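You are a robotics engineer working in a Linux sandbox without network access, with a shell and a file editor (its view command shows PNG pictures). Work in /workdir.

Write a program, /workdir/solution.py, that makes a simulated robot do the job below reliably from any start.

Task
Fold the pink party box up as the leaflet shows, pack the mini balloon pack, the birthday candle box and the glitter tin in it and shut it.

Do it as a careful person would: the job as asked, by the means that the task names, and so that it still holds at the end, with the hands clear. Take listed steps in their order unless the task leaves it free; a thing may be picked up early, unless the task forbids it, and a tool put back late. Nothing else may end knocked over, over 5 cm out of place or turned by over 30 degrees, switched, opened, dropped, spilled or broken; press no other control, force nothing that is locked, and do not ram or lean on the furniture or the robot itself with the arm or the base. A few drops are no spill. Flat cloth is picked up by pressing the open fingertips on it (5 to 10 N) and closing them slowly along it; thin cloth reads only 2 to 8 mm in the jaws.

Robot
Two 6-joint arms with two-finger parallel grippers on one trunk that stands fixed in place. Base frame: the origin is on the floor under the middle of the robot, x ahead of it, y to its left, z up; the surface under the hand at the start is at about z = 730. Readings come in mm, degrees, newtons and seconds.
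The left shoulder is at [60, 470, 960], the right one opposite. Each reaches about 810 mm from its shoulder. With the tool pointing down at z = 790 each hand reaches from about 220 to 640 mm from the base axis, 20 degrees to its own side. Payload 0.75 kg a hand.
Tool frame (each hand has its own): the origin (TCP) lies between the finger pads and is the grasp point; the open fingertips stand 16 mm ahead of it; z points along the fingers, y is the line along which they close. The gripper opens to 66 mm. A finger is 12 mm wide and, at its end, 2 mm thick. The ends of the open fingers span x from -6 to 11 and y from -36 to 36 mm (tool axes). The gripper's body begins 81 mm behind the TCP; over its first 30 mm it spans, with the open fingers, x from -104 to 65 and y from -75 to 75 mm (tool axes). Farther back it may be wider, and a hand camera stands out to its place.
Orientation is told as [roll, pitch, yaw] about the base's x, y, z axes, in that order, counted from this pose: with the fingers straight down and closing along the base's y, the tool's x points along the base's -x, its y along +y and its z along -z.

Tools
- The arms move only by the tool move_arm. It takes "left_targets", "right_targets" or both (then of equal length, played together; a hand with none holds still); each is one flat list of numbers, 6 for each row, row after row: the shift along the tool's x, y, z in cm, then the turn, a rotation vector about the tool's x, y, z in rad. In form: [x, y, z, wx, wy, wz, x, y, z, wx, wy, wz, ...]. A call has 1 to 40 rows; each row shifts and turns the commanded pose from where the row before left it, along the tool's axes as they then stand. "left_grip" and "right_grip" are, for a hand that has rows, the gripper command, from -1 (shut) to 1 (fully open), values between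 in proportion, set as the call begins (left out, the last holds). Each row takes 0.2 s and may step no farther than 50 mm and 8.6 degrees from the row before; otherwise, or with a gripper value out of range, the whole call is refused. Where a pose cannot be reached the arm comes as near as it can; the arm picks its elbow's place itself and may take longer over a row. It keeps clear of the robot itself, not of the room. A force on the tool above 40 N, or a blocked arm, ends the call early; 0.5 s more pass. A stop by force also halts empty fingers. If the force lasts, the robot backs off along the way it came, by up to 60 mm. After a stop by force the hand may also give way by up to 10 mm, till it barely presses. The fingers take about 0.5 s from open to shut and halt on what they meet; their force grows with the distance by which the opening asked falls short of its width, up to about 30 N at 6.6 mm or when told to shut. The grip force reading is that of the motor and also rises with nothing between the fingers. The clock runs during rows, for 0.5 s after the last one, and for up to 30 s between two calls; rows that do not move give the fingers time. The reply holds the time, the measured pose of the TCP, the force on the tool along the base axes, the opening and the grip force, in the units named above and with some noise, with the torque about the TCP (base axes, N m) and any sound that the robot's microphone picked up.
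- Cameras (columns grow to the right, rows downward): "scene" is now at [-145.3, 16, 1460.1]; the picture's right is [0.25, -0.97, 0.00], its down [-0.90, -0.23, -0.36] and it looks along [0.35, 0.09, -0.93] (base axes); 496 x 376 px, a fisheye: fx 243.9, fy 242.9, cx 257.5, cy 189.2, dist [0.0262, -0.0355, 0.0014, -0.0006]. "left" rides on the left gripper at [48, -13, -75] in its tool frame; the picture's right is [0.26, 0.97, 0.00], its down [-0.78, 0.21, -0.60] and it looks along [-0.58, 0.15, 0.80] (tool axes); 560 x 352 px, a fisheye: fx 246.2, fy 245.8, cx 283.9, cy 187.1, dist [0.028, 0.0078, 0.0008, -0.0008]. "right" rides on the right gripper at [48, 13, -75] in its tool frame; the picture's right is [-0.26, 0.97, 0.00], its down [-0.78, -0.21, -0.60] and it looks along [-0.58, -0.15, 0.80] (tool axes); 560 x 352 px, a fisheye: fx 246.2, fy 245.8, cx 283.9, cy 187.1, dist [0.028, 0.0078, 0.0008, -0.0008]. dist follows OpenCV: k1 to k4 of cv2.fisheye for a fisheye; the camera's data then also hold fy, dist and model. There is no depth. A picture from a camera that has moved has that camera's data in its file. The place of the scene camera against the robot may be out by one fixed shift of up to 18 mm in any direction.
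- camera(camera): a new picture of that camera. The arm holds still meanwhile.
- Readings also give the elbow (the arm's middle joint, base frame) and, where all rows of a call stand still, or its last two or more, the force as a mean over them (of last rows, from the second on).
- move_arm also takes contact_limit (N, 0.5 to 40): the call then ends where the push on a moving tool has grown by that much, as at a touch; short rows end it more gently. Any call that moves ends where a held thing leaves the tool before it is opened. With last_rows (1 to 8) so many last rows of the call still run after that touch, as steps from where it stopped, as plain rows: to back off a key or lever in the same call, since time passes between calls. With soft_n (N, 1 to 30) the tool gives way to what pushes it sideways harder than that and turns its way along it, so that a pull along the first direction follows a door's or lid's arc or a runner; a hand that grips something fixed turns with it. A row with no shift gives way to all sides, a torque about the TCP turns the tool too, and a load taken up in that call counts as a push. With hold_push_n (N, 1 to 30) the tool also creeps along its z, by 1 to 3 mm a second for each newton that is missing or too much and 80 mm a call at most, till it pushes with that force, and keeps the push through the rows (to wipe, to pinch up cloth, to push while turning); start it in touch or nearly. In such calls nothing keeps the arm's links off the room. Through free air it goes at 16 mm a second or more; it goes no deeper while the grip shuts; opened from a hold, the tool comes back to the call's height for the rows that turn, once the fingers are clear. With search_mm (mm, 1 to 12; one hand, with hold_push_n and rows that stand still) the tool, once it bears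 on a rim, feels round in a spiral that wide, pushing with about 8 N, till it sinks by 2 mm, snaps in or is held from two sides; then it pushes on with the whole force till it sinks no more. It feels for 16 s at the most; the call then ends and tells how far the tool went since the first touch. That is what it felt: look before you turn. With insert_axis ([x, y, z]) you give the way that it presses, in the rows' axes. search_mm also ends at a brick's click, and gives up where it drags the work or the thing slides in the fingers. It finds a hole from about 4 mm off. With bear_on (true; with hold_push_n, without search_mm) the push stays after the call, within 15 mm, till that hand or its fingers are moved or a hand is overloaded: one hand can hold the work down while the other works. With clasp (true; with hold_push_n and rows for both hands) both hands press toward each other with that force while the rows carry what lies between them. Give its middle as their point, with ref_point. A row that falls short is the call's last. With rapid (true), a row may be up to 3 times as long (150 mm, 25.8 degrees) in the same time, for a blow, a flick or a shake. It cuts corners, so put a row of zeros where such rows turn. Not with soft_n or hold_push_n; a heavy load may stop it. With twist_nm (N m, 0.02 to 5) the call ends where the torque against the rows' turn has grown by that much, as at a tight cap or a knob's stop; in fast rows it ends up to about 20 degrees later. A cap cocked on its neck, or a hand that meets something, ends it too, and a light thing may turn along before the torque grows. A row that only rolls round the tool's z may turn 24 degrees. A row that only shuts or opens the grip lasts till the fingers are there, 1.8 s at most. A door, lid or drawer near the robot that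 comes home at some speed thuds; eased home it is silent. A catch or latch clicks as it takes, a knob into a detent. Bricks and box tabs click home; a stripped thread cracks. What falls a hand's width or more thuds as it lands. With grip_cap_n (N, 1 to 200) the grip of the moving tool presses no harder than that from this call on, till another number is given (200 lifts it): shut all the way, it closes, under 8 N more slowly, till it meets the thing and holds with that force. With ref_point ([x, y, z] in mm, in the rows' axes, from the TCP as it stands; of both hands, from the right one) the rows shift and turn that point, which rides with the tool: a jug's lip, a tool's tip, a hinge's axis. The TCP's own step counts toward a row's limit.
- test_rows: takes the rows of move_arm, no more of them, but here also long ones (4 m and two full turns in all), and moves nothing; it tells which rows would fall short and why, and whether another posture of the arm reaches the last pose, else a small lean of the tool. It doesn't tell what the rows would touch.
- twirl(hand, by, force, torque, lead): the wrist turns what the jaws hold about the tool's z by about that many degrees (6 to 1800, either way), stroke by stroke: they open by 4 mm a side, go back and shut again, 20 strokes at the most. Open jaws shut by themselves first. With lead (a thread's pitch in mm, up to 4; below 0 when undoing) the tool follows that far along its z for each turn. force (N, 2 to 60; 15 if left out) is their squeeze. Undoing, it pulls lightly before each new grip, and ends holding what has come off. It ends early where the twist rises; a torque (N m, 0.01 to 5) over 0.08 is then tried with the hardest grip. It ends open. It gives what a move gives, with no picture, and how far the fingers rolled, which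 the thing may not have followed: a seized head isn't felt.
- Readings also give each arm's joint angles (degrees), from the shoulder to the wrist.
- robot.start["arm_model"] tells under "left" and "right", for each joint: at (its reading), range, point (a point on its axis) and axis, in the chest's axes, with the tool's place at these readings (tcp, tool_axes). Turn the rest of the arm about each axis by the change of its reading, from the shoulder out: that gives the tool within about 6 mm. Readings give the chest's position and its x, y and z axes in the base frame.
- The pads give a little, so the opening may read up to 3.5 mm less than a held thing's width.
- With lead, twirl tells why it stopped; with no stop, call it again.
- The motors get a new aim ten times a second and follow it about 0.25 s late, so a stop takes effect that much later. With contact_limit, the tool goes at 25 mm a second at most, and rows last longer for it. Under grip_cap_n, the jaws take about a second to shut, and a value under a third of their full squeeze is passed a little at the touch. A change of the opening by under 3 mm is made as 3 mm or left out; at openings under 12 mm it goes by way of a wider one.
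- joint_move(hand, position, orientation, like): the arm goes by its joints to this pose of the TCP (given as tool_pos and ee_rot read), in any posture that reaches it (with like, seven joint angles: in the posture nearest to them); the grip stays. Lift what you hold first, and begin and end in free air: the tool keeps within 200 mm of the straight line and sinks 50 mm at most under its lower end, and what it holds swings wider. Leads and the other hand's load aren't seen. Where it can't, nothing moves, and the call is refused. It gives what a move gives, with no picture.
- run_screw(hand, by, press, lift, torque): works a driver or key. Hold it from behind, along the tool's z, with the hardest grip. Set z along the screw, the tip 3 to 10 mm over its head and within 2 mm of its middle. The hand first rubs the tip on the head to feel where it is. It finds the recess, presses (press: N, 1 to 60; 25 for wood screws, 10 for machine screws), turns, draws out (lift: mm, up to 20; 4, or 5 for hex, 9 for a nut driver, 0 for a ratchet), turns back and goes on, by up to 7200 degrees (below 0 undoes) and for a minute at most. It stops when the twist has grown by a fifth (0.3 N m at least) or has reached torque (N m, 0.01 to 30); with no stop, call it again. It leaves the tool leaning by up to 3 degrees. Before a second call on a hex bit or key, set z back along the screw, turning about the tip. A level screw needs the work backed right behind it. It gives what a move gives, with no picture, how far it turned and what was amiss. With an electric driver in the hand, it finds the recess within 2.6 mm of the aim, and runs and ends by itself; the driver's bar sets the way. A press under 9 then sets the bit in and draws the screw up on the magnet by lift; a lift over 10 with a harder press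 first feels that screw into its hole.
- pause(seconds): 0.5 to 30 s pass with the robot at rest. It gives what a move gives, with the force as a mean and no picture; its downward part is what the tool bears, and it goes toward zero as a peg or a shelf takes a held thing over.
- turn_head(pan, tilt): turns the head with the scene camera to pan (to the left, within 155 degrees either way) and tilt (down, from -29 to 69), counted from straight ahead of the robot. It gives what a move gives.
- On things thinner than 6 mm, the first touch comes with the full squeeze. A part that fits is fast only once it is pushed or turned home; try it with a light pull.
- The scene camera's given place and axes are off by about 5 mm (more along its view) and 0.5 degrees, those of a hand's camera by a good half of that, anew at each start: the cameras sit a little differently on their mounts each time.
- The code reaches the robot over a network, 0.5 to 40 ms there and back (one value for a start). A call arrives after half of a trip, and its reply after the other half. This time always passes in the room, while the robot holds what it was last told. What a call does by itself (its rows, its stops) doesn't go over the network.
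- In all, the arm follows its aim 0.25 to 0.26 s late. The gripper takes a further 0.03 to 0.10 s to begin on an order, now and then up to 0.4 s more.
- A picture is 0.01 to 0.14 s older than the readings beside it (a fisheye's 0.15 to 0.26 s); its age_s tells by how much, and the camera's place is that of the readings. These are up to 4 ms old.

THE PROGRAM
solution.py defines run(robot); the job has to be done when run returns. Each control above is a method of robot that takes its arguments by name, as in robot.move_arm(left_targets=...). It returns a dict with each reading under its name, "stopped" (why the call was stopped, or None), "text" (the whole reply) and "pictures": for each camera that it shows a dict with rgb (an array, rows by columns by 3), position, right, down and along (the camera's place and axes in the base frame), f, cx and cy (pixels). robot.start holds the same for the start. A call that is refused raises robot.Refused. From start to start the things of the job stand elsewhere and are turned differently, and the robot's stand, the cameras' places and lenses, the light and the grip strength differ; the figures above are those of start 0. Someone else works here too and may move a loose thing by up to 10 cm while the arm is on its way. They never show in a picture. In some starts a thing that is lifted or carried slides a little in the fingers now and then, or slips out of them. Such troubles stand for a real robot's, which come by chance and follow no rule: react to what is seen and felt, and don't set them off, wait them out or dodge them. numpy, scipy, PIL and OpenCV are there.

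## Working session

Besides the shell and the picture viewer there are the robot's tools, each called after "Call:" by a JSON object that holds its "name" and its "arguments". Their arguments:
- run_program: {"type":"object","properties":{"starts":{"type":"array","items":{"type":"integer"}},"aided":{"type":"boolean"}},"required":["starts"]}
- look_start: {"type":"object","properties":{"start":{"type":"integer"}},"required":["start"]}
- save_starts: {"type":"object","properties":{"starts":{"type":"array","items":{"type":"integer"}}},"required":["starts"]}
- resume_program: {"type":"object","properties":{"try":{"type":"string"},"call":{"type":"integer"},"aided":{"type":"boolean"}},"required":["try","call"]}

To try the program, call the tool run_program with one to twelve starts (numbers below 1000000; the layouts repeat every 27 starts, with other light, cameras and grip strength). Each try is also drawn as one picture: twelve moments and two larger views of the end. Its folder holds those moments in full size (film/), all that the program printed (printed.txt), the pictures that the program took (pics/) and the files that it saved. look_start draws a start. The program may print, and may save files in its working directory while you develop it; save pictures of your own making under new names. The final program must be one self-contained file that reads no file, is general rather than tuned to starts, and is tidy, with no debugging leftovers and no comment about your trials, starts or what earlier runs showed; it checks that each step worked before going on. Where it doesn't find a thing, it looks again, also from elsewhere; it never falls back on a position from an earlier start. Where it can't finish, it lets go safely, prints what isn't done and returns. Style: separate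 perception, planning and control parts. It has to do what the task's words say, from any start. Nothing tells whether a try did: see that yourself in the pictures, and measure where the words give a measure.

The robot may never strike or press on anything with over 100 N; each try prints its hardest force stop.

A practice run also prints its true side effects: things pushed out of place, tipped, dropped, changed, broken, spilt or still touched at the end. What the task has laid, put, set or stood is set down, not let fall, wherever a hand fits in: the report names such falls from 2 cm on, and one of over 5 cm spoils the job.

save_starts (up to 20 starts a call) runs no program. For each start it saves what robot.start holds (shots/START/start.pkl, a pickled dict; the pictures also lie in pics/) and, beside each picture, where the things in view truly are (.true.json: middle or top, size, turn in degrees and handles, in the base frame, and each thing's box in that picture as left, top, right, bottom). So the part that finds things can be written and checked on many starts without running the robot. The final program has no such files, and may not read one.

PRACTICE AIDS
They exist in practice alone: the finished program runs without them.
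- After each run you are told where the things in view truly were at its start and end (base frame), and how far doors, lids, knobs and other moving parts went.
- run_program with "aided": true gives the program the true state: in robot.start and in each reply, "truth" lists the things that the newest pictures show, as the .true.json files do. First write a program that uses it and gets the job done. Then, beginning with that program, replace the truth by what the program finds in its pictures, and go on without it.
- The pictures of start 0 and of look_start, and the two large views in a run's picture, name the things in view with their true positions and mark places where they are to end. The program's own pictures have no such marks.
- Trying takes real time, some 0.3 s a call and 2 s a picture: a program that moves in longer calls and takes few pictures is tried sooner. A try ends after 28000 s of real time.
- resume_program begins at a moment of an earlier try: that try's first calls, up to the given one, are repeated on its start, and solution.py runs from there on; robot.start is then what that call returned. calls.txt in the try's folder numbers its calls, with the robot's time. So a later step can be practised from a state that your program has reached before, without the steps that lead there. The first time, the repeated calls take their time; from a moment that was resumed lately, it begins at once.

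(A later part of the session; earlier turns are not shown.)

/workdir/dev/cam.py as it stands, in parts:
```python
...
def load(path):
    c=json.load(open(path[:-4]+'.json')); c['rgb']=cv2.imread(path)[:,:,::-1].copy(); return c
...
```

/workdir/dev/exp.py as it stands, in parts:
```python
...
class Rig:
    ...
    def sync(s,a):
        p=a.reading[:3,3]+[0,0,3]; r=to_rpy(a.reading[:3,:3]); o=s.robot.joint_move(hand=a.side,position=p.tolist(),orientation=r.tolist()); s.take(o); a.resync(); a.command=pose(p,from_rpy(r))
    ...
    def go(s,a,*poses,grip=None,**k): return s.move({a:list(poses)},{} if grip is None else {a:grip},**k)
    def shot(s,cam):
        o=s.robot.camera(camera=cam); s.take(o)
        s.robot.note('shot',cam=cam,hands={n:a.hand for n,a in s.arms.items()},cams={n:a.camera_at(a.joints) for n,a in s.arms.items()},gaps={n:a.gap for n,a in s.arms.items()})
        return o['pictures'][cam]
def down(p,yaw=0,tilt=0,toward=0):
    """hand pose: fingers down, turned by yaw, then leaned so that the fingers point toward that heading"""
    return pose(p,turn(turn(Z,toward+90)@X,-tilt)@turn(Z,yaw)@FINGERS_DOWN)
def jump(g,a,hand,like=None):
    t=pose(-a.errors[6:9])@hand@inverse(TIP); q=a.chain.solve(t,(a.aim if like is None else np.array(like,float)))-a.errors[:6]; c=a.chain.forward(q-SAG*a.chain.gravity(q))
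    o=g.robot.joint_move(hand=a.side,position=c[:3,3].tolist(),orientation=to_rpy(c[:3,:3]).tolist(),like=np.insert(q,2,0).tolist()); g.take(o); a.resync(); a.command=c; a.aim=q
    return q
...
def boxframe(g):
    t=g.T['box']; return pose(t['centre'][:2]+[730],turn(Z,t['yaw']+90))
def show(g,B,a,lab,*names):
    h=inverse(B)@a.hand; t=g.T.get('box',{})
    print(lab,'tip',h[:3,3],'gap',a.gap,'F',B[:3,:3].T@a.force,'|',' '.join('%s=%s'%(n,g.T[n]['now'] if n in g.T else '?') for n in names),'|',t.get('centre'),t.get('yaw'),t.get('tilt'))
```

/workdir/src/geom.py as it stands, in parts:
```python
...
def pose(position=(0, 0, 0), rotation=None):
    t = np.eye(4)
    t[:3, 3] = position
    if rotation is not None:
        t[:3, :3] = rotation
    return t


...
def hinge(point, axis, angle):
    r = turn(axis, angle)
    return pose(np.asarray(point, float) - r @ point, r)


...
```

```bash
cd /workdir; cat src/geom.py src/kinematics.py src/control.py dev/exp.py
```

```text
import numpy as np
import cv2
from scipy.ndimage import map_coordinates
from scipy.optimize import least_squares
from scipy.spatial.transform import Rotation

# ---------------------------------------------------------------------------
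# Geometry. Lengths are in mm, angles in degrees, poses are 4 x 4 matrices.
# ---------------------------------------------------------------------------

X, Y, Z = np.eye(3)
FINGERS_DOWN = np.diag([-1.0, 1.0, -1.0])


class Trouble(Exception):
    """A step did not work out."""


def unit(v):
    v = np.asarray(v, float)
    return v / (np.linalg.norm(v, axis=-1, keepdims=True) + 1e-12)


def turn(axis, angle):
    x, y, z = unit(axis)
    k = np.array([[0, -z, y], [z, 0, -x], [-y, x, 0]])
    a = np.radians(angle)
    return np.eye(3) + np.sin(a) * k + (1 - np.cos(a)) * k @ k


def from_rotvec(v):
    return turn(v, np.linalg.norm(v))


def to_rotvec(r):
    return np.degrees(cv2.Rodrigues(np.ascontiguousarray(r))[0].ravel())


def pose(position=(0, 0, 0), rotation=None):
    t = np.eye(4)
    t[:3, 3] = position
    if rotation is not None:
        t[:3, :3] = rotation
    return t


def inverse(t):
    return pose(-t[:3, :3].T @ t[:3, 3], t[:3, :3].T)


def apply(t, points):
    return np.asarray(points, float) @ t[:3, :3].T + t[:3, 3]


def hinge(point, axis, angle):
    r = turn(axis, angle)
    return pose(np.asarray(point, float) - r @ point, r)


def blend(a, b, f):
    r = a[:3, :3] @ from_rotvec(f * to_rotvec(a[:3, :3].T @ b[:3, :3]))
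    return pose(a[:3, 3] + f * (b[:3, 3] - a[:3, 3]), r)


def gap_between(a, b):
    """Distance and angle between two poses."""
    return (np.linalg.norm(a[:3, 3] - b[:3, 3]),
            np.linalg.norm(to_rotvec(a[:3, :3].T @ b[:3, :3])))


def from_rpy(rpy):
    return Rotation.from_euler("xyz", rpy, degrees=True).as_matrix() @ FINGERS_DOWN


def to_rpy(r):
    return Rotation.from_matrix(r @ FINGERS_DOWN).as_euler("xyz", degrees=True)


def heading(t):
    return np.degrees(np.arctan2(t[1, 0], t[0, 0]))


def wrap(angle, period=360.0):
    return (angle + period / 2) % period - period / 2
from geom import *

# ---------------------------------------------------------------------------
# Arm model
# ---------------------------------------------------------------------------

JOINTS = [0, 1, 3, 4, 5, 6]
LINK_MASS = (0.8, 0.32, 0.41, 0.12, 0.75)


class Chain:
    """The joints of one arm as the motors know them."""

    def __init__(self, start, side):
        model = start["arm_model"][side]
        chest = np.array(start["chest position"], float) * Z
        self.home = np.array(model["at"], float)[JOINTS]
        self.limits = np.array(model["range"], float)[JOINTS]
        self.points = np.array(model["point"], float)[JOINTS] + chest
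        self.axes = unit(np.array(model["axis"], float)[JOINTS])
        axes = Rotation.from_matrix(np.array(model["tool_axes"]).T).as_matrix()
        self.tool = pose(np.array(model["tcp"]) + chest, axes)
        self.cross = np.array([np.cross(np.eye(3), a) for a in self.axes])
        self.cross2 = self.cross @ self.cross

    def links(self, q):
        """Tool pose, joint points and joint axes."""
        a = np.radians(q - self.home)[:, None, None]
        turns = np.eye(3) + np.sin(a) * self.cross + (1 - np.cos(a)) * self.cross2
        r, t = np.eye(3), np.zeros(3)
        points, axes = np.empty((6, 3)), np.empty((6, 3))
        for i in range(6):
            points[i], axes[i] = r @ self.points[i] + t, r @ self.axes[i]
            r = r @ turns[i]
            t = points[i] - r @ self.points[i]
        return pose(t, r) @ self.tool, points, axes

    def forward(self, q):
        return self.links(q)[0]

    def solve(self, target, q):
        """Joint angles near q for a tool pose, or None."""
        q = np.array(q, float)
        for _ in range(30):
            tool, points, axes = self.links(q)
            shift = target[:3, 3] - tool[:3, 3]
            spin = to_rotvec(target[:3, :3] @ tool[:3, :3].T)
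            if np.abs(shift).max() < 0.01 and np.abs(spin).max() < 0.005:
                return q
            jacobian = np.vstack([np.radians(np.cross(axes, tool[:3, 3] - points).T), axes.T])
            step = np.linalg.solve(jacobian.T @ jacobian + 1e-6 * np.eye(6), jacobian.T @ np.r_[shift, spin])
            q += step * min(1.0, 25.0 / np.abs(step).max())
        return None

    def within(self, q, margin=2.0):
        return bool((q > self.limits[:, 0] + margin).all() and (q < self.limits[:, 1] - margin).all())

    def gravity(self, q):
        """Torque of the arm's weight about each joint (N m)."""
        tool, p, axes = self.links(q)
        centres = [(p[1] + p[2]) / 2, (p[2] + p[3]) / 2, (p[3] + p[4]) / 2,
                   p[4] + 45 * tool[:3, 2], apply(tool, [-10, 0, -100])]
        torque = np.zeros(6)
        for link, (mass, centre) in enumerate(zip(LINK_MASS, centres), 1):
            lever = centre - p[:link + 1]
            torque[:link + 1] += 9.81e-3 * mass * (lever[:, 0] * axes[:link + 1, 1] - lever[:, 1] * axes[:link + 1, 0])
        return torque
from kinematics import *

# ---------------------------------------------------------------------------
# Control. A hand's pose is that of the point between the ends of its fingers.
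# ---------------------------------------------------------------------------

TIP = pose([2.5, 0, 16])
OPENING = 66.0
SAG = np.array([0.0, 0.153, 0.13, 0.5, 0.8, 0.0])
DEAD_BAND = np.array([0.3, 0.62, 0.57, 0.2, 0.22, 0.32])
ROW_TIME = 0.2


def camera_mount(side):
    m = 1 if side == "left" else -1
    axes = np.array([[0.2560 * m, 0.9667, 0], [-0.7757, 0.2054 * m, -0.5968], [-0.5769, 0.1528 * m, 0.8024]])
    return pose([48, -13 * m, -75], Rotation.from_matrix(axes.T).as_matrix())


class Arm:
    """One arm: its calibration, its state and the rows that drive it."""

    def __init__(self, start, side):
        self.side = side
        self.chain = Chain(start, side)
        self.mount = camera_mount(side)
        self.errors = np.zeros(15)
        self.joints = self.chain.home.copy()
        self.read(start)
        self.resync()

    def hand_at(self, q, errors=None):
        """True hand pose for joint readings. Errors: joint zeros, shoulder shift, camera shift and turn."""
        e = self.errors if errors is None else errors
        return pose(e[6:9]) @ self.chain.forward(q + e[:6]) @ TIP

    def camera_at(self, q, errors=None):
        e = self.errors if errors is None else errors
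        mount = pose(e[9:12], from_rotvec(e[12:15])) @ pose(rotation=self.mount[:3, :3])
        return self.hand_at(q, e) @ inverse(TIP) @ pose(self.mount[:3, 3]) @ mount

    def joints_for(self, hand, seed=None):
        seed = self.aim if seed is None else seed
        q = self.chain.solve(pose(-self.errors[6:9]) @ hand @ inverse(TIP), seed + self.errors[:6])
        if q is None or not self.chain.within(q - self.errors[:6]):
            return None
        return q - self.errors[:6]

    @property
    def hand(self):
        return self.hand_at(self.joints)

    @property
    def goal(self):
        return self.hand_at(self.aim)

    def read(self, reply):
        s = self.side
        self.reading = pose(reply[s + "_tool_pos"], from_rpy(reply[s + "_ee_rot"]))
        rough = np.array(reply[s + "_joint angles"], float)[JOINTS]
        fine = self.chain.solve(self.reading, rough)
        self.joints = rough if fine is None or np.abs(fine - rough).max() > 1 else fine
        self.gap = reply[s + "_finger_gap"]
        self.force = np.array(reply.get(s + "_mean force", reply[s + "_contact_force"]), float)

    def resync(self):
        """The robot has made the measured pose its command."""
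        self.command = self.reading.copy()
        self.aim = self.joints.copy()
        self.lead = np.zeros(6)

    def drive(self, q):
        """The row that takes the joints to q, given their sag and their friction."""
        self.lead = np.clip(self.lead + (q - self.aim) / 0.15, -1, 1)
        self.aim = q
        return self.row_to(self.chain.forward(q - SAG * self.chain.gravity(q) + DEAD_BAND * self.lead))

    def row_to(self, command):
        step = inverse(self.command) @ command
        self.command = command
        return [*(step[:3, 3] / 10), *np.radians(to_rotvec(step[:3, :3]))]
"""development helpers: calibrated rig for start 9"""
import sys; sys.path[:0]=['/workdir/dev','/workdir/src']
from base import Logged, readlog
from control import *
np.set_printoptions(suppress=True,linewidth=200,precision=1)
CAL={'left':[.38,.06,.22,-.58,1.5,3.23,7.33,.96,1.16,-2.33,1.37,3.64,.24,-.03,-.03],'right':[-.3,-.38,.25,.75,-.84,2.5,-4.68,-1.68,.61,-.48,1.21,-1.64,-.3,0,0]}
class Rig:
    def __init__(s,robot):
        s.robot=robot=Logged(robot); s.arms={}
        for side in('left','right'):
            a=s.arms[side]=Arm(robot.start,side); a.errors=np.array(CAL[side],float)
        s.L,s.R=s.arms['left'],s.arms['right']; s.T={}; s.take(robot.start)
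    def sync(s,a):
        p=a.reading[:3,3]+[0,0,3]; r=to_rpy(a.reading[:3,:3]); o=s.robot.joint_move(hand=a.side,position=p.tolist(),orientation=r.tolist()); s.take(o); a.resync(); a.command=pose(p,from_rpy(r))
    def take(s,o):
        if 'left_tool_pos' in o:
            for a in s.arms.values(): a.read(o)
        if 'truth' in o:
            t=o['truth']; t=t['things'] if isinstance(t,dict) else t
            s.T={x['name'].replace('pink party ','').replace('box ',''):x for x in t}
    def move(s,paths,grip={},speed=100,spin=35,still=0,**k):
        """paths: arm -> list of poses"""
        Q={}
        n=max(len(p) for p in paths.values()); cur={a:a.goal for a in paths}; q={a:a.aim for a in paths}
        for a in paths: Q[a]=[]
        for i in range(n):
            m=1
            for a,p in paths.items():
                d,an=gap_between(cur[a],p[min(i,len(p)-1)]); m=max(m,int(np.ceil(max(d/speed,an/spin)/ROW_TIME)))
            for a,p in paths.items():
                t=p[min(i,len(p)-1)]
                for j in range(1,m+1):
                    q[a]=a.joints_for(blend(cur[a],t,j/m),q[a])
                    if q[a] is None: raise Trouble('reach %s %d %s'%(a.side,i,t))
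                    Q[a].append(q[a])
                cur[a]=t
        for a in Q: Q[a]+=[Q[a][-1]]*still
        N=len(next(iter(Q.values())))
        for i in range(0,N,40):
            args=dict(k)
            for a in Q:
                args[a.side+'_targets']=[float(x) for qq in Q[a][i:i+40] for x in a.drive(qq)]
                if a in grip: args[a.side+'_grip']=float(np.clip(grip[a]/33-1,-1,1))
            o=s.robot.move_arm(**args); s.take(o)
            if o['stopped']:
                print('STOP',o['stopped'][:150])
                for a in Q: a.resync()
                return o
        return o
    def go(s,a,*poses,grip=None,**k): return s.move({a:list(poses)},{} if grip is None else {a:grip},**k)
    def shot(s,cam):
        o=s.robot.camera(camera=cam); s.take(o)
        s.robot.note('shot',cam=cam,hands={n:a.hand for n,a in s.arms.items()},cams={n:a.camera_at(a.joints) for n,a in s.arms.items()},gaps={n:a.gap for n,a in s.arms.items()})
        return o['pictures'][cam]
def down(p,yaw=0,tilt=0,toward=0):
    """hand pose: fingers down, turned by yaw, then leaned so that the fingers point toward that heading"""
    return pose(p,turn(turn(Z,toward+90)@X,-tilt)@turn(Z,yaw)@FINGERS_DOWN)
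def jump(g,a,hand,like=None):
    t=pose(-a.errors[6:9])@hand@inverse(TIP); q=a.chain.solve(t,(a.aim if like is None else np.array(like,float)))-a.errors[:6]; c=a.chain.forward(q-SAG*a.chain.gravity(q))
    o=g.robot.joint_move(hand=a.side,position=c[:3,3].tolist(),orientation=to_rpy(c[:3,:3]).tolist(),like=np.insert(q,2,0).tolist()); g.take(o); a.resync(); a.command=c; a.aim=q
    return q
class Fake:
    """kinematic stand-in for dry runs"""
    Refused=Exception
    def __init__(s,n=9):
        import pickle,json
        s.start=pickle.load(open('/workdir/shots/%d/start.pkl'%n,'rb')); s.o=dict(s.start); s.C={k:Chain(s.start,k) for k in('left','right')}
        T={t['name']:t for c in('scene','left','right') for t in json.load(open('/workdir/shots/%d/pics/000_%s.true.json'%(n,c)))['things']}; s.start['truth']=s.o['truth']=list(T.values())
        s.q={k:c.home.copy() for k,c in s.C.items()}; s.cmd={k:c.forward(c.home) for k,c in s.C.items()}; s.qs={k:[] for k in s.C}
    def upd(s,k):
        q=s.C[k].solve(s.cmd[k],s.q[k]); s.q[k]=s.q[k] if q is None else q; q=s.q[k]+SAG*s.C[k].gravity(s.q[k]); t=s.C[k].forward(q); s.qs[k].append(q)
        s.o[k+'_tool_pos']=t[:3,3].tolist(); s.o[k+'_ee_rot']=to_rpy(t[:3,:3]).tolist(); s.o[k+'_joint angles']=np.insert(q,2,0).tolist()
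    def move_arm(s,**a):
        for k in s.C:
            for r in np.reshape(a.get(k+'_targets',[]),(-1,6)):
                assert np.linalg.norm(r[:3])<=5*(3 if a.get('rapid') else 1) and np.degrees(np.linalg.norm(r[3:]))<=8.6*(3 if a.get('rapid') else 1),r
                s.cmd[k]=s.cmd[k]@pose(r[:3]*10,from_rotvec(np.degrees(r[3:]))); s.upd(k)
            if k+'_grip' in a: s.o[k+'_finger_gap']=(a[k+'_grip']+1)*33
        return dict(s.o)
    def joint_move(s,hand,position,orientation,like=None):
        s.cmd[hand]=pose(position,from_rpy(orientation))
        if like: s.q[hand]=np.array(like)[JOINTS]
        s.upd(hand); return dict(s.o)
    def camera(s,camera): return dict(s.o)
    def pause(s,seconds): return dict(s.o)
    def turn_head(s,**k): return dict(s.o)
def shots(run):
    out=[]
    for n,tag,name,k,o in readlog(run):
        if name=='camera': pic=o['pictures'][k['camera']]; last=o; num=n
        if name=='note:shot':
            c=dict(pic)
            if k['cam'] in k['cams']:
                t=k['cams'][k['cam']]; c['position']=t[:3,3]; c['right'],c['down'],c['along']=t[:3,:3].T
            c.update(k,truth=last.get('truth'),num=num,tag=tag); out.append(c)
    return out
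def boxframe(g):
    t=g.T['box']; return pose(t['centre'][:2]+[730],turn(Z,t['yaw']+90))
def show(g,B,a,lab,*names):
    h=inverse(B)@a.hand; t=g.T.get('box',{})
    print(lab,'tip',h[:3,3],'gap',a.gap,'F',B[:3,:3].T@a.force,'|',' '.join('%s=%s'%(n,g.T[n]['now'] if n in g.T else '?') for n in names),'|',t.get('centre'),t.get('yaw'),t.get('tilt'))
```

```bash
cd /workdir; ls v start0 start0/pics; cat dev/base.py dev/cam.py dev/flat.py dev/cal3.py dev/sheet.py dry.sh; cat runs/013_start9/printed.txt | cut -c1-220 | head -60
```

```text
start0:
pics

start0/pics:
000_left.json
000_left.png
000_right.json
000_right.png
000_scene.json
000_scene.png

v:
a.png
all.png
mosaic.npy
s0_left.png
s0_right.png
s0_scene.png
import numpy as np, pickle
from scipy.spatial.transform import Rotation as Ro
R0=np.diag([-1.,1,-1])
def rot(rpy): return Ro.from_euler('xyz',rpy,degrees=True).as_matrix()@R0
def rpy(R): return Ro.from_matrix(R@R0).as_euler('xyz',degrees=True)
def Rx(a): return Ro.from_euler('x',a,degrees=True).as_matrix()
def Ry(a): return Ro.from_euler('y',a,degrees=True).as_matrix()
def Rz(a): return Ro.from_euler('z',a,degrees=True).as_matrix()
class Logged:
    """Wraps the robot, keeps every call and reply in log.pkl"""
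    def __init__(s,robot):
        s._r=robot; s.start=robot.start; s.Refused=robot.Refused; s.f=open('log.pkl','wb'); s.tag=''; s.n=0
        s._put('start',{},robot.start)
    def _put(s,name,k,o):
        o=dict(o); o.pop('text',None) if name not in('test_rows',) and not o.get('stopped') and 'sound' not in o.get('text','') else None
        pickle.dump((s.n,s.tag,name,k,o),s.f); s.f.flush(); s.n+=1
    def note(s,name,**k):
        pickle.dump((s.n-1,s.tag,'note:'+name,k,{}),s.f); s.f.flush()
    def __getattr__(s,name):
        def call(**k):
            o=getattr(s._r,name)(**k); s._put(name,k,o); return o
        return call
def readlog(path):
    out=[]
    with open(path+'/log.pkl','rb') as f:
        while True:
            try: out.append(pickle.load(f))
            except EOFError: return out
class Arm:
    def __init__(s,robot,side):
        s.r=robot;s.side=side
        s.p=np.array(robot.start[side+'_tool_pos'],float); s.R=rot(robot.start[side+'_ee_rot'])
    def go(s,p,R=None,step=30,still=0,**k):
        p=np.array(p,float); R=s.R if R is None else R
        rv=Ro.from_matrix(s.R.T@R).as_rotvec()
        n=int(max(1,np.ceil(np.linalg.norm(p-s.p)/step),np.ceil(np.linalg.norm(rv)/0.14)))
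        rows=[];Rc=s.R.copy()
        for i in range(n):
            rows+=list(Rc.T@(p-s.p)/n/10)+list(rv/n)
            Rc=Rc@Ro.from_rotvec(rv/n).as_matrix()
        rows+=[0]*6*still
        if 'grip' in k: k[s.side+'_grip']=k.pop('grip')
        o=s.r.move_arm(**{s.side+'_targets':[float(x) for x in rows]},**k)
        s.p=p;s.R=R
        s.r.note('cmd',side=s.side,p=p,R=R)
        return o
import numpy as np, json, cv2
def load(path):
    c=json.load(open(path[:-4]+'.json')); c['rgb']=cv2.imread(path)[:,:,::-1].copy(); return c
def axes(c): return np.array([c['right'],c['down'],c['along']],float)
def projc(c,q):
    r=np.hypot(q[...,0],q[...,1])+1e-9; th=np.arctan2(r,q[...,2]); k=c['dist']; t2=th*th
    d=th*(1+t2*(k[0]+t2*(k[1]+t2*(k[2]+t2*k[3]))))
    return np.stack([c['cx']+c['f']*d*q[...,0]/r,c['cy']+c['fy']*d*q[...,1]/r],-1)
def proj(c,P): return projc(c,(np.asarray(P,float)-c['position'])@axes(c).T)
def rayc(c,uv):
    uv=np.asarray(uv,float); x=(uv[...,0]-c['cx'])/c['f']; y=(uv[...,1]-c['cy'])/c['fy']; d=np.hypot(x,y)+1e-9; k=c['dist']; th=d.copy()
    for i in range(10):
        t2=th*th; th=d/(1+t2*(k[0]+t2*(k[1]+t2*(k[2]+t2*k[3]))))
    return np.stack([np.sin(th)*x/d,np.sin(th)*y/d,np.cos(th)],-1)
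def ray(c,uv): return rayc(c,uv)@axes(c)
def onz(c,uv,z):
    d=ray(c,uv); p=np.array(c['position']); return p+d*((z-p[2])/d[...,2])[...,None]
import sys;sys.path.insert(0,'/workdir/dev')
from cam import *; from base import *; from rect import rect
from scipy.optimize import least_squares
from scipy.ndimage import map_coordinates
OUT=[(-106.3,0),(-106.3,80),(-104.5,80),(-104,100),(-90,125),(-58,125),(-54.5,121),(-54,125),(-53,125),(-53,138.3),(-49.5,138.3),(-46,197),(46,197),(49.5,138.3),(53,138.3),(53,125),(58,125),(90,125),(104,100),(104.5,76),(109,74),(114,86),(123,96),(136,107),(152,117),(184,117),(198,72),(206,72),(206,67),(236,67),(249,61),(254.7,48),(254.7,0)]
HALF=[(-106.3,14,-106.3,76),(-104.5,84,-104.2,97),(-101.5,104.5,-92,121.5),(-87,125,-61,125),(-53,128,-53,136),(-49,148,-46.3,193),(-42,197,-12,197),(12,197,42,197),(46.3,193,49,148),(53,136,53,128),(61,125,87,125),(92,121.5,101.5,104.5),(104.2,97,104.4,90),(124,97,136,107),(137,108,149,115.3),(156,117,181,117),(185.3,113,197,76),(211,67,234,67),(254.7,44,254.7,1)]
def pts(H):
    P=[];N=[];I=[]
    for k,(x0,y0,x1,y1) in enumerate(H):
        n=max(2,int(np.hypot(x1-x0,y1-y0)/3)); t=np.linspace(0,1,n)[:,None]
        p=np.array([x0,y0])*(1-t)+np.array([x1,y1])*t; d=np.array([x1-x0,y1-y0]);d=d/np.linalg.norm(d); nn=np.array([-d[1],d[0]])
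        for m in(1,-1):
            P.append(p*[1,m]);N.append(np.tile(nn*[1,m],(n,1)));I+= [k]*n
    P=np.vstack(P);N=np.vstack(N)
    return np.c_[P,np.full(len(P),3.)],np.c_[N,np.zeros(len(N))],np.array(I)
def pinkness(rgb):
    f=rgb.astype(np.float32)+1; s=f.sum(2)
    return (f[...,2]-f[...,1])/s, (f[...,0]-f[...,1])/s, s/3
def coarse(c,cen,yaw):
    s=0.25; im=rect(c,cen,yaw,s=s,X=(-200,340),Y=(-280,280)); b,r,v=pinkness(im)
    ev=np.where(v<65,0,np.where((b>-0.02)&(r>0.06),1,-1)).astype(np.float32); best=(-1e9,)
    poly=np.array(OUT+[(x,-y) for x,y in OUT[::-1]])
    for a in range(-8,9,2):
        p=poly@Rz(a)[:2,:2].T; t=np.zeros((int(440*s),int(460*s)),np.uint8)
        cv2.fillPoly(t,[np.int32(np.c_[230-p[:,1],290-p[:,0]]*s*16)],1,shift=4)
        m=cv2.matchTemplate(ev,t.astype(np.float32),cv2.TM_CCORR); _,mx,_,loc=cv2.minMaxLoc(m)
        if mx>best[0]: best=(mx,a,50-loc[1]/s,50-loc[0]/s)
    return best[1:]
def fit(c,Rb,tb,H=HALF,its=(14,9,6,4,3,2,2)):
    P,N,I=pts(H); b,r,v=pinkness(c['rgb']); b=cv2.GaussianBlur(b,(0,0),0.7)
    a,dx,dy=coarse(c,tb,np.degrees(np.arctan2(Rb[1,0],Rb[0,0])))
    R=axes(c)@Rb@Rz(a); t=axes(c)@(tb+Rb@[dx,dy,0]-c['position'])
    for w in its:
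        uv=projc(c,P@R.T+t); n=projc(c,(P+N*0.5)@R.T+t)-uv; sc=np.linalg.norm(n,axis=1)*2
        tg=projc(c,(P+np.cross(N,[0,0,1])*0.5)@R.T+t)-uv; nn=np.c_[-tg[:,1],tg[:,0]]; nn/=np.linalg.norm(nn,axis=1)[:,None]; sc=(nn*n).sum(1)*2; n=nn*np.sign(sc)[:,None]; sc=abs(sc)
        s=np.arange(-w-3,w+3.01,0.5); q=uv[:,None]+n[:,None]*s[None,:,None]
        g=lambda im:map_coordinates(im,[q[...,1],q[...,0]],order=1,cval=0)
        B=g(b);V=g(v);Rr=g(r)
        d=B[:,:-12]-B[:,12:]; ok=(np.minimum(V[:,:-12],V[:,12:])>60)&(Rr[:,:-12]>0.05)&(Rr[:,12:]>0.02)
        gr=B[:,4:-8]-B[:,8:-4]
        sco=np.where(ok&(d>0.05),gr,0); j=sco.argmax(1); good=(sco.max(1)>0.02)&(j>0)&(j<sco.shape[1]-1)
        j=np.clip(j,1,sco.shape[1]-2); a=np.arange(len(j)); y0,y1,y2=gr[a,j-1],gr[a,j],gr[a,j+1]
        off=s[6:-6][j]+0.5*np.clip(0.5*(y0-y2)/(y0-2*y1+y2-1e-9),-1,1); tgt=uv+n*off[:,None]
        if good.sum()<60: return None
        def res(x):
            Rn=Ro.from_rotvec(x[:3]).as_matrix()@R
            return ((projc(c,P[good]@Rn.T+t+x[3:])-tgt[good])*n[good]).sum(1)
        sol=least_squares(res,np.zeros(6),loss='cauchy',f_scale=max(0.5,w/5),x_scale=[.01]*3+[1]*3)
        R=Ro.from_rotvec(sol.x[:3]).as_matrix()@R; t=t+sol.x[3:]
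    e=res(np.zeros(6))
    c2=dict(c); A=R@Rb.T; c2['right'],c2['down'],c2['along']=A; c2['position']=tb-A.T@t
    facing=((Rb.T@(c2['position']-tb)-P)*N).sum(1)/np.linalg.norm(Rb.T@(c2['position']-tb)-P,axis=1)
    return dict(c=c2,e=e,P=P[good],N=N[good],n=n[good],tgt=tgt[good],I=I[good],sc=sc[good],facing=facing[good])
def things(o):
    t=o['truth']; t=t['things'] if isinstance(t,dict) else t
    return {x['name']:x for x in t}
if __name__=='__main__':
  for run in sys.argv[1:]:
    log=readlog(run); t=things(log[0][4])['pink party box']; Rb=Rz(t['yaw']+90);tb=np.array(t['centre'][:2]+[730.]); out=[]
    for n,tag,name,k,o in log:
        if name=='move_arm': last=o
        if name=='note:cmd': cmd=k
        if name=='camera':
            c=o['pictures'][k['camera']]; r=fit(c,Rb,tb)
            if r is None: continue
            r.update(side=k['camera'],last=last,c0={a:b for a,b in c.items() if a!='rgb'},cmd=cmd,num=n); r['c'].pop('rgb'); out.append(r)
    pickle.dump((log[0][4],Rb,tb,out),open(run+'/fits.pkl','wb'))
    print(len(out),np.round([np.median(abs(r['e'])) for r in out],1),[len(r['e']) for r in out])
    I,e,f=[np.concatenate([r[k] for r in out]) for k in('I','e','facing')]; sc=np.concatenate([r['sc'] for r in out])
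    print([round(float(np.median((-e/sc)[I==k])),2) for k in range(len(HALF))])
    print([round(float(np.median((-e/sc)[(f>a)&(f<a+.3)])),2) for a in np.arange(-.9,.9,.3)])
import sys;sys.path.insert(0,'/workdir/dev')
from cal1 import *
from cal2 import info
from scipy.sparse import lil_matrix
sets=[prep(rn,s) for rn in ['runs/006_start9','runs/006_start13'] for s in('left','right')]
H=np.array(HALF,float); nS=len(H)
def nominal(side):
    m=1 if side=='left' else -1
    al=np.array([-0.58,0.15*m,0.8]); ri=np.array([0.26*m,0.97,0]); return np.array([48,-13*m,-75.])
for K,D,Rc,pc,tb in sets:
    print(np.round(Rc.T,4).tolist())
    for r in D:
        r['Rb']=None
runs=[pickle.load(open(rn+'/fits.pkl','rb'))[1] for rn in ['runs/006_start9','runs/006_start13']]
for K,D,Rc,pc,tb in sets:
    for r in D:
        h=H[r['I']]; a=np.c_[r['P'][:,0],abs(r['P'][:,1])]; r['f']=np.linalg.norm(a-h[:,:2],axis=1)/np.linalg.norm(h[:,2:]-h[:,:2],axis=1)
def res(x,split=False):
    seg=x[:2*nS].reshape(-1,2); k=x[2*nS:2*nS+2]; o=[]
    for i,(K,D,Rc,pc,tb) in enumerate(sets):
        y=x[2*nS+2+i*17:][:17]; Rb=Rz(y[15])@runs[i//2]; pc=nominal(D[0]['side']); oo=[]
        for r in D:
            p,R=K.fk(r['q']+y[:6]); p=p+y[12:15]; pp=p+R@(pc+y[6:9]); RR=R@Ro.from_rotvec(np.radians(y[9:12])).as_matrix()@Rc
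            s=slice(None,None,2); I=r['I'][s]; f=r['f'][s]
            W=(r['P'][s]+r['N'][s]*(seg[I,0]*(1-f)+seg[I,1]*f+k[0]/r['sc'][s]+k[1]*np.maximum(r['facing'][s],0))[:,None])@Rb.T+tb
            c=dict(r['c0']); c['f']=c['f']*(1+y[16]/100); c['fy']=c['fy']*(1+y[16]/100)
            oo.append(((projc(c,(W-pp)@RR)-r['tgt'][s])*r['n'][s]).sum(1))
        if split: print(np.median(abs(np.concatenate(oo))).round(3),y)
        o+=oo+[y/np.array([5]*6+[4]*3+[.5]*3+[10]*3+[.3,1])]
    return np.concatenate(o+[seg.ravel()/3])
s=least_squares(res,np.zeros(2*nS+2+17*4),max_nfev=5,x_scale="jac")
s=least_squares(res,s.x,loss='soft_l1',f_scale=0.4,max_nfev=60,x_scale="jac")
res(s.x,True); print(s.x[2*nS:2*nS+2]); seg=s.x[:2*nS].reshape(-1,2)
d=H[:,2:]-H[:,:2]; d/=np.linalg.norm(d,axis=1)[:,None]; n=np.c_[-d[:,1],d[:,0]]
print(np.round(H+np.c_[n*seg[:,:1],n*seg[:,1:]],1).tolist())
import sys,glob,cv2,numpy as np
run=sys.argv[1] if len(sys.argv)>1 and sys.argv[1]!='-' else sorted(glob.glob('/workdir/runs/*'))[-1]
cam=sys.argv[2] if len(sys.argv)>2 else '*'
fs=[f for f in sorted(glob.glob(run+'/pics/*_%s.png'%cam)) if not f.split('/')[-1].startswith('000')]
if len(sys.argv)>3: fs=eval('fs[%s]'%sys.argv[3]) if ':' in sys.argv[3] else [fs[int(i)] for i in sys.argv[3].split(',')]
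cols=int(sys.argv[4]) if len(sys.argv)>4 else 3; sc=float(sys.argv[5]) if len(sys.argv)>5 else 0.8
ims=[]
for f in fs:
    im=cv2.imread(f)
    if 'scene' in f: im=cv2.resize(im[60:236,110:390],(560,352),interpolation=cv2.INTER_CUBIC)
    else: im=im[::-1,::-1].copy()
    im=cv2.resize(im,None,fx=sc,fy=sc,interpolation=cv2.INTER_AREA if sc<1 else cv2.INTER_CUBIC); cv2.putText(im,f.split('/')[-1][:5],(5,15),0,0.5,(0,255,255),1); ims.append(im)
while len(ims)%cols: ims.append(ims[0]*0)
cv2.imwrite('/workdir/v/a.png',np.vstack([np.hstack(ims[i:i+cols]) for i in range(0,len(ims),cols)]))
#!/bin/bash
mkdir -p /tmp/dry; cd /tmp/dry; python3 -c "
import sys; sys.path.insert(0,'/workdir/dev')
import exp,runpy
f=exp.Fake(${1:-9}); runpy.run_path('/workdir/solution.py')['run'](f)
for k,q in f.qs.items():
    if q: print(k,exp.np.min(q,0),exp.np.max(q,0),'max step',abs(exp.np.diff(q,axis=0)).max(0) if len(q)>1 else '')
"
-- -4 4 0
down tip [-77.6  32.9   1.9] gap 64.8 F [-11.2   9.7  27.9] | front wall=0.1 | [359.0, 220.0, 731.0] -92.0 0
pinch tip [-75.4  32.1   2. ] gap 60.6 F [-12.2  10.5  26.4] | front wall=0.1 | [359.0, 219.0, 731.0] -92.0 0
roll3 tip [-74.5  31.1   4.9] gap 60.6 F [-8.6  8.8 20.2] | front wall=6.0 | [360.0, 218.0, 731.0] -92.0 0
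roll7 tip [-74.1  31.    7.1] gap 60.3 F [-8.5  7.1 16.7] | front wall=10.5 | [360.0, 218.0, 731.0] -91.0 0
roll11 tip [-73.7  31.    9.4] gap 60.0 F [-9.3  7.7 20. ] | front wall=14.7 | [360.0, 218.0, 731.0] -91.0 0
roll15 tip [-69.5  30.    9.7] gap 45.3 F [-3.5  5.1  7.5] | front wall=0.4 | [357.0, 217.0, 731.0] -91.0 0
open tip [-71.8  29.1  12.8] gap 66.0 F [ 5.4 -3.9 -4. ] | front wall=0.6 | [364.0, 216.0, 731.0] -91.0 0
-- -4 7 0
down tip [-77.4  31.9   2. ] gap 66.0 F [-8.5 10.6 28.1] | front wall=0.6 | [366.0, 215.0, 732.0] -91.0 0
pinch tip [-77.5  31.8   1.9] gap 65.1 F [-14.3  11.9  27.6] | front wall=0.6 | [365.0, 215.0, 731.0] -91.0 0
roll3 tip [-73.4  30.3   4.9] gap 59.7 F [-9.1  8.2 19.1] | front wall=5.2 | [367.0, 214.0, 731.0] -91.0 0
roll7 tip [-72.9  30.2   7. ] gap 59.7 F [-7.9  7.8 16. ] | front wall=9.6 | [367.0, 214.0, 731.0] -91.0 0
roll11 tip [-72.7  30.    9.2] gap 59.4 F [-6.8  5.8 12.2] | front wall=14.0 | [367.0, 213.0, 731.0] -91.0 0
roll15 tip [-71.9  29.9  11.4] gap 59.1 F [-8.1  7.2 14.4] | front wall=18.4 | [367.0, 213.0, 731.0] -91.0 0
roll20 tip [-71.2  30.   13.8] gap 58.8 F [-6.6  5.2 11.8] | front wall=23.7 | [367.0, 213.0, 731.0] -91.0 0
roll25 tip [-69.9  29.2  14.4] gap 45.0 F [-0.5  1.3  3.4] | front wall=6.3 | [364.0, 213.0, 731.0] -91.0 0
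roll30 tip [-73.3  28.8  17.2] gap 32.7 F [-7.3  2.6  3.1] | front wall=6.3 | [364.0, 213.0, 732.0] -91.0 0
roll37 tip [-72.3  29.6  19.8] gap 11.7 F [-7.1  3.4  3. ] | front wall=6.3 | [364.0, 213.0, 732.0] -91.0 0
roll45 tip [-69.7  29.2  23.7] gap 0.0 F [-8.   4.1  4.6] | front wall=6.3 | [364.0, 213.0, 732.0] -91.0 0
open tip [-69.3  29.1  28.5] gap 65.4 F [-1.1 -0.4 -4. ] | front wall=6.3 | [365.0, 213.0, 732.0] -91.0 0
-- -4 200 56
down tip [-76.2  30.6   1.9] gap 64.8 F [-8.4  9.1 23.1] | front wall=6.3 | [367.0, 212.0, 731.0] -91.0 0
STOP stopped in row 2 (left hand): the force on the tool passed its limit at 40 N (the readings are from after the stop); the commanded pose is now the mea
pinch tip [-75.3  29.2   2.4] gap 57.6 F [ 1.2 -1.5  2.4] | front wall=6.6 | [367.0, 211.0, 732.0] -91.0 0
roll3 tip [-73.4  27.3   5.2] gap 60.6 F [-6.4  4.1  4.8] | front wall=6.6 | [369.0, 211.0, 732.0] -91.0 0
roll7 tip [-73.2  26.1   7.3] gap 60.9 F [-6.1  3.   3.6] | front wall=6.6 | [369.0, 210.0, 732.0] -91.0 0
roll11 tip [-73.6  26.6  10. ] gap 60.9 F [-6.7  3.3  3. ] | front wall=6.6 | [369.0, 210.0, 732.0] -91.0 0
roll15 tip [-72.2  26.3  11.5] gap 60.6 F [-5.8  4.2  4.9] | front wall=6.6 | [369.0, 210.0, 732.0] -91.0 0
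roll20 tip [-71.9  27.   14.9] gap 60.9 F [-6.4  5.   2.7] | front wall=6.6 | [369.0, 210.0, 732.0] -91.0 0
roll25 tip [-71.2  27.7  17.5] gap 60.9 F [-7.5  2.9  2.7] | front wall=6.6 | [369.0, 210.0, 732.0] -91.0 0
roll30 tip [-70.6  27.4  20.2] gap 60.9 F [-7.1  4.3  3.6] | front wall=6.6 | [369.0, 210.0, 732.0] -91.0 0
roll37 tip [-68.7  27.8  24.6] gap 60.9 F [-7.3  4.1  3.7] | front wall=6.6 | [369.0, 210.0, 732.0] -91.0 0
roll45 tip [-66.2  28.8  28.1] gap 60.9 F [-7.6  3.4  3.6] | front wall=6.6 | [369.0, 210.0, 732.0] -91.0 0
open tip [-66.2  28.9  32.3] gap 65.7 F [-1.5  0.2 -5.3] | front wall=6.6 | [369.0, 210.0, 732.0] -91.0 0
```

View /workdir/start0/pics/000_scene.png

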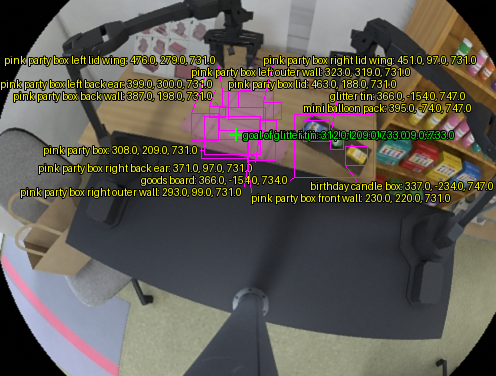

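```bash
cd /workdir; ls runs/013_start9 runs/013_start9/pics runs/013_start9/film pics | head -60; ls shots/9/pics; python3 - <<'E'
import json
t=json.load(open('shots/9/pics/000_left.true.json'))
for k,v in t.items():
    if k!='things': print(k,v)
for x in t['things']: print(x)
E
```

```text
pics:

runs/013_start9:
calls.txt
film
film.png
log.pkl
pics
printed.txt
solution.py

runs/013_start9/film:
00_0s.png
01_6s.png
02_12s.png
03_12s.png
04_18s.png
05_24s.png
06_29s.png
07_35s.png
08_41s.png
09_41s.png
10_47s.png
11_47s.png

runs/013_start9/pics:
000_left.json
000_left.png
000_right.json
000_right.png
000_scene.json
000_scene.png
006_right.json
006_right.png
015_right.json
015_right.png
032_right.json
032_right.png
048_right.json
048_right.png
000_left.json
000_left.png
000_left.true.json
000_right.json
000_right.png
000_right.true.json
000_scene.json
000_scene.png
000_scene.true.json
time_s 0.0
{'name': 'pink party box', 'centre': [358.0, 220.0, 731.0], 'size': [166.0, 103.0, 3.0], 'yaw': -92.0, 'tilt': 0, 'foot_top_z': [730.0, 733.0], 'box': [208, -11, 371, 106]}
{'name': 'mini balloon pack', 'centre': [347.0, -141.0, 747.0], 'size': [56.0, 72.0, 16.0], 'yaw': 90.0, 'tilt': 0, 'foot_top_z': [739.0, 755.0], 'box': [11, -46, 89, 51]}
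{'name': 'pink party box inside', 'top': [362.0, 220.0, 733.0], 'size': [122.0, 76.0], 'yaw': -92.0}
{'name': 'birthday candle box', 'centre': [517.0, -151.0, 747.0], 'size': [40.0, 68.0, 16.0], 'yaw': 83.0, 'tilt': 0, 'foot_top_z': [739.0, 755.0], 'box': [22, 81, 60, 139]}
{'name': 'glitter tin', 'centre': [432.0, -146.0, 747.0], 'size': [44.0, 44.0, 17.0], 'yaw': 86.0, 'tilt': 0, 'foot_top_z': [739.0, 756.0], 'box': [20, 36, 59, 83]}
{'name': 'pink party box back wall', 'centre': [437.0, 218.0, 731.0], 'moves': 'turns', 'axis': [-0.03, -1.0, 0.0], 'pivot': [410.0, 219.0, 731.0], 'now': -0.0, 'shut_open': [90.0, 0.0], 'box': [202, 65, 331, 140]}
{'name': 'pink party box right back ear', 'centre': [433.0, 116.0, 731.0], 'handles': [[429.0, 99.0, 731.0]], 'moves': 'turns', 'axis': [-1.0, 0.03, 0.0], 'pivot': [436.0, 138.0, 731.0], 'now': 0.0, 'shut_open': [90.0, 0.0], 'box': [172, 59, 214, 107]}
{'name': 'pink party box front wall', 'centre': [280.0, 222.0, 731.0], 'moves': 'turns', 'axis': [0.03, 1.0, 0.0], 'pivot': [307.0, 222.0, 731.0], 'now': 0.0, 'shut_open': [90.0, 0.0], 'box': [232, -52, 384, 36]}
{'name': 'pink party box right outer wall', 'centre': [355.0, 109.0, 731.0], 'moves': 'turns', 'axis': [-1.0, 0.03, 0.0], 'pivot': [356.0, 137.0, 731.0], 'now': -0.0, 'shut_open': [90.0, 0.0], 'box': [169, -28, 236, 71]}
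{'name': 'pink party box left back ear', 'centre': [439.0, 320.0, 731.0], 'handles': [[436.0, 337.0, 731.0]], 'moves': 'turns', 'axis': [1.0, -0.03, 0.0], 'pivot': [440.0, 298.0, 731.0], 'now': 0.0, 'shut_open': [90.0, 0.0], 'box': [315, 105, 358, 142]}
{'name': 'pink party box left outer wall', 'centre': [362.0, 331.0, 731.0], 'moves': 'turns', 'axis': [1.0, -0.03, 0.0], 'pivot': [361.0, 303.0, 731.0], 'now': -0.0, 'shut_open': [90.0, 0.0], 'box': [328, 31, 406, 122]}
{'name': 'pink party box lid', 'centre': [515.0, 215.0, 731.0], 'moves': 'turns', 'axis': [-0.03, -1.0, 0.0], 'pivot': [465.0, 217.0, 731.0], 'now': -0.0, 'shut_open': [90.0, 0.0], 'box': [198, 106, 310, 191]}
{'name': 'pink party box right wall top', 'centre': [354.0, 78.0, 731.0], 'moves': 'turns', 'axis': [-1.0, 0.03, 0.0], 'pivot': [354.0, 82.0, 731.0], 'now': -0.0, 'shut_open': [90.0, 0.0], 'box': [167, -21, 191, 55]}
{'name': 'pink party box right front ear', 'centre': [278.0, 120.0, 731.0], 'handles': [[281.0, 103.0, 731.0]], 'moves': 'turns', 'axis': [-1.0, 0.03, 0.0], 'pivot': [276.0, 143.0, 731.0], 'now': -0.0, 'shut_open': [90.0, 0.0], 'box': [198, -56, 252, -10]}
{'name': 'pink party box left wall top', 'centre': [362.0, 362.0, 731.0], 'moves': 'turns', 'axis': [1.0, -0.03, 0.0], 'pivot': [362.0, 358.0, 731.0], 'now': -0.0, 'shut_open': [90.0, 0.0], 'box': [361, 50, 408, 120]}
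{'name': 'pink party box right lid wing', 'centre': [513.0, 124.0, 731.0], 'handles': [[523.0, 105.0, 731.0]], 'moves': 'turns', 'axis': [-1.0, 0.03, 0.0], 'pivot': [511.0, 144.0, 731.0], 'now': 0.0, 'shut_open': [90.0, 0.0], 'box': [186, 108, 210, 164]}
```

```bash
cd /workdir; python3 dev/sheet.py - right : 2 1.1
```

```text
(no output)
```

View /workdir/v/a.png

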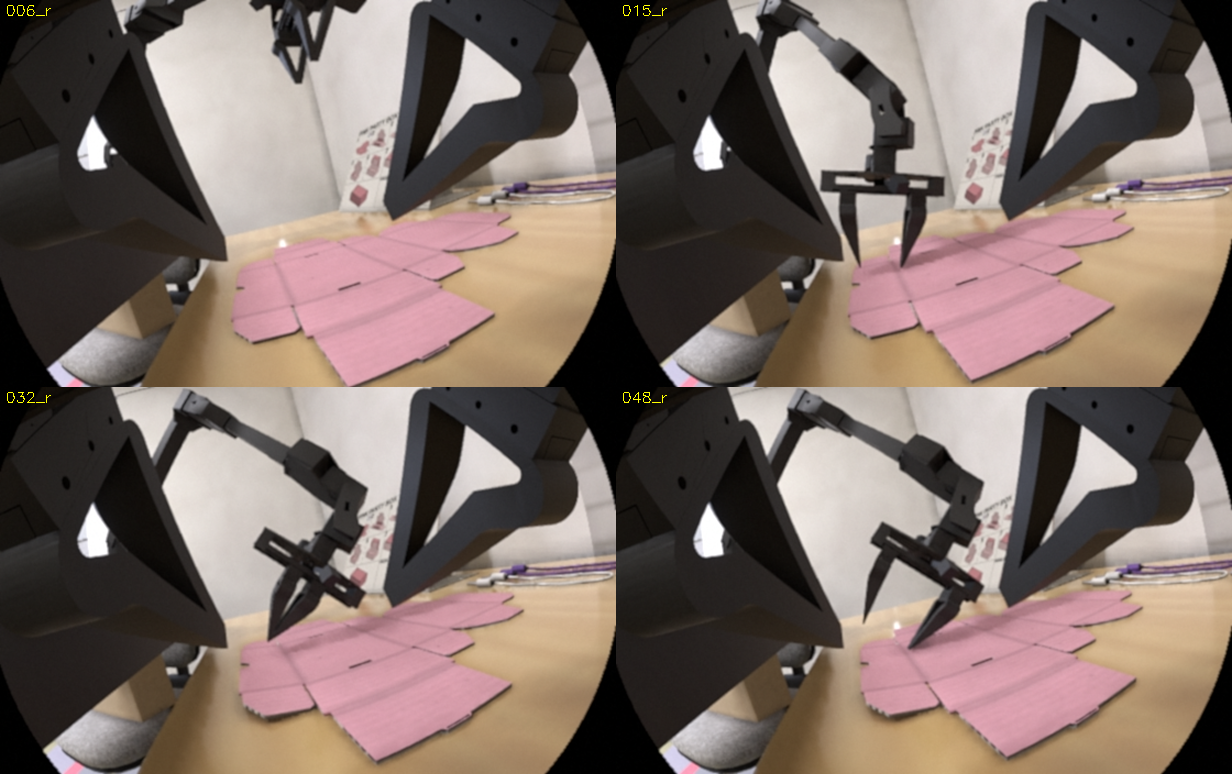

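```bash
cd /workdir; python3 -c "import mujoco" 2>&1 | tail -1; nproc; cat > solution.py <<'E'
import sys; sys.path.insert(0,'/workdir/dev')
from exp import *
def run(robot):
    g=Rig(robot); L,R=g.L,g.R; g.sync(L); g.sync(R); B=boxframe(g)
    g.go(R,down([330,-200,950]))
    jump(g,R,down([300,20,800],85,55,85),[53,29,117,126,40,-150]); g.shot('right')
    A=np.array([-44,30,3.]); C=np.array([-51.5,30,1.5])
    S=lambda l:show(g,B,L,l,'front wall')
    def H(a,dz=0,gap=66): return B@pose(A+[0,0,dz])@hinge([0,0,0],Y,a)@down([-gap/2,0,0],90)
    g.go(L,H(-2.3,30),H(-2.3,8),grip=66,grip_cap_n=200)
    g.go(L,H(-2.3,-3.5),speed=20); S('down')
    g.go(L,H(-2.3,-3.5,61),grip=0,grip_cap_n=6,still=3); S('pinch')
    g.go(L,*[H(a,-4,60) for a in range(4,41,6)],spin=40); S('roll')
    g.shot('right')
    g.go(L,H(40,1,66),grip=66,still=2); S('open')
    g.go(L,H(40,20,66),H(0,50,66),still=2); S('up'); g.shot('right')
    B=boxframe(g)
    g.go(L,H(-2.3,8),H(-2.3,-3.5),speed=40); S('down')
    for gap in (58,54,48,42,36,30,24,18):
        g.go(L,H(-2.3,-3.5,gap),grip=gap,still=1); S('close%d'%gap)
    g.shot('right')
    g.go(L,H(-2.3,5,40),grip=50,still=2); S('open'); g.shot('right')
E
./dry.sh | tail -3
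```

```text
2
open tip [-67.6  30.9   9.1] gap 50.0 F [ 0.8 -0.1 -0.1] | front wall=0.0 | [358.0, 220.0, 731.0] -92.0 0
left [30.6  9.7 87.2 -3.6 21.9 37.9] [ 46.2  41.2 132.6  19.9  81.2 134.9] max step [ 3.2  4.6  5.2  9.3  7.5 11. ]
right [  44.4    7.6   73.1   -0.9   30.1 -145.9] [ 54.4  35.3 110.1 120.1  94.9  51. ] max step [ 10.   27.7  11.5 121.   44.3 187.4]
```

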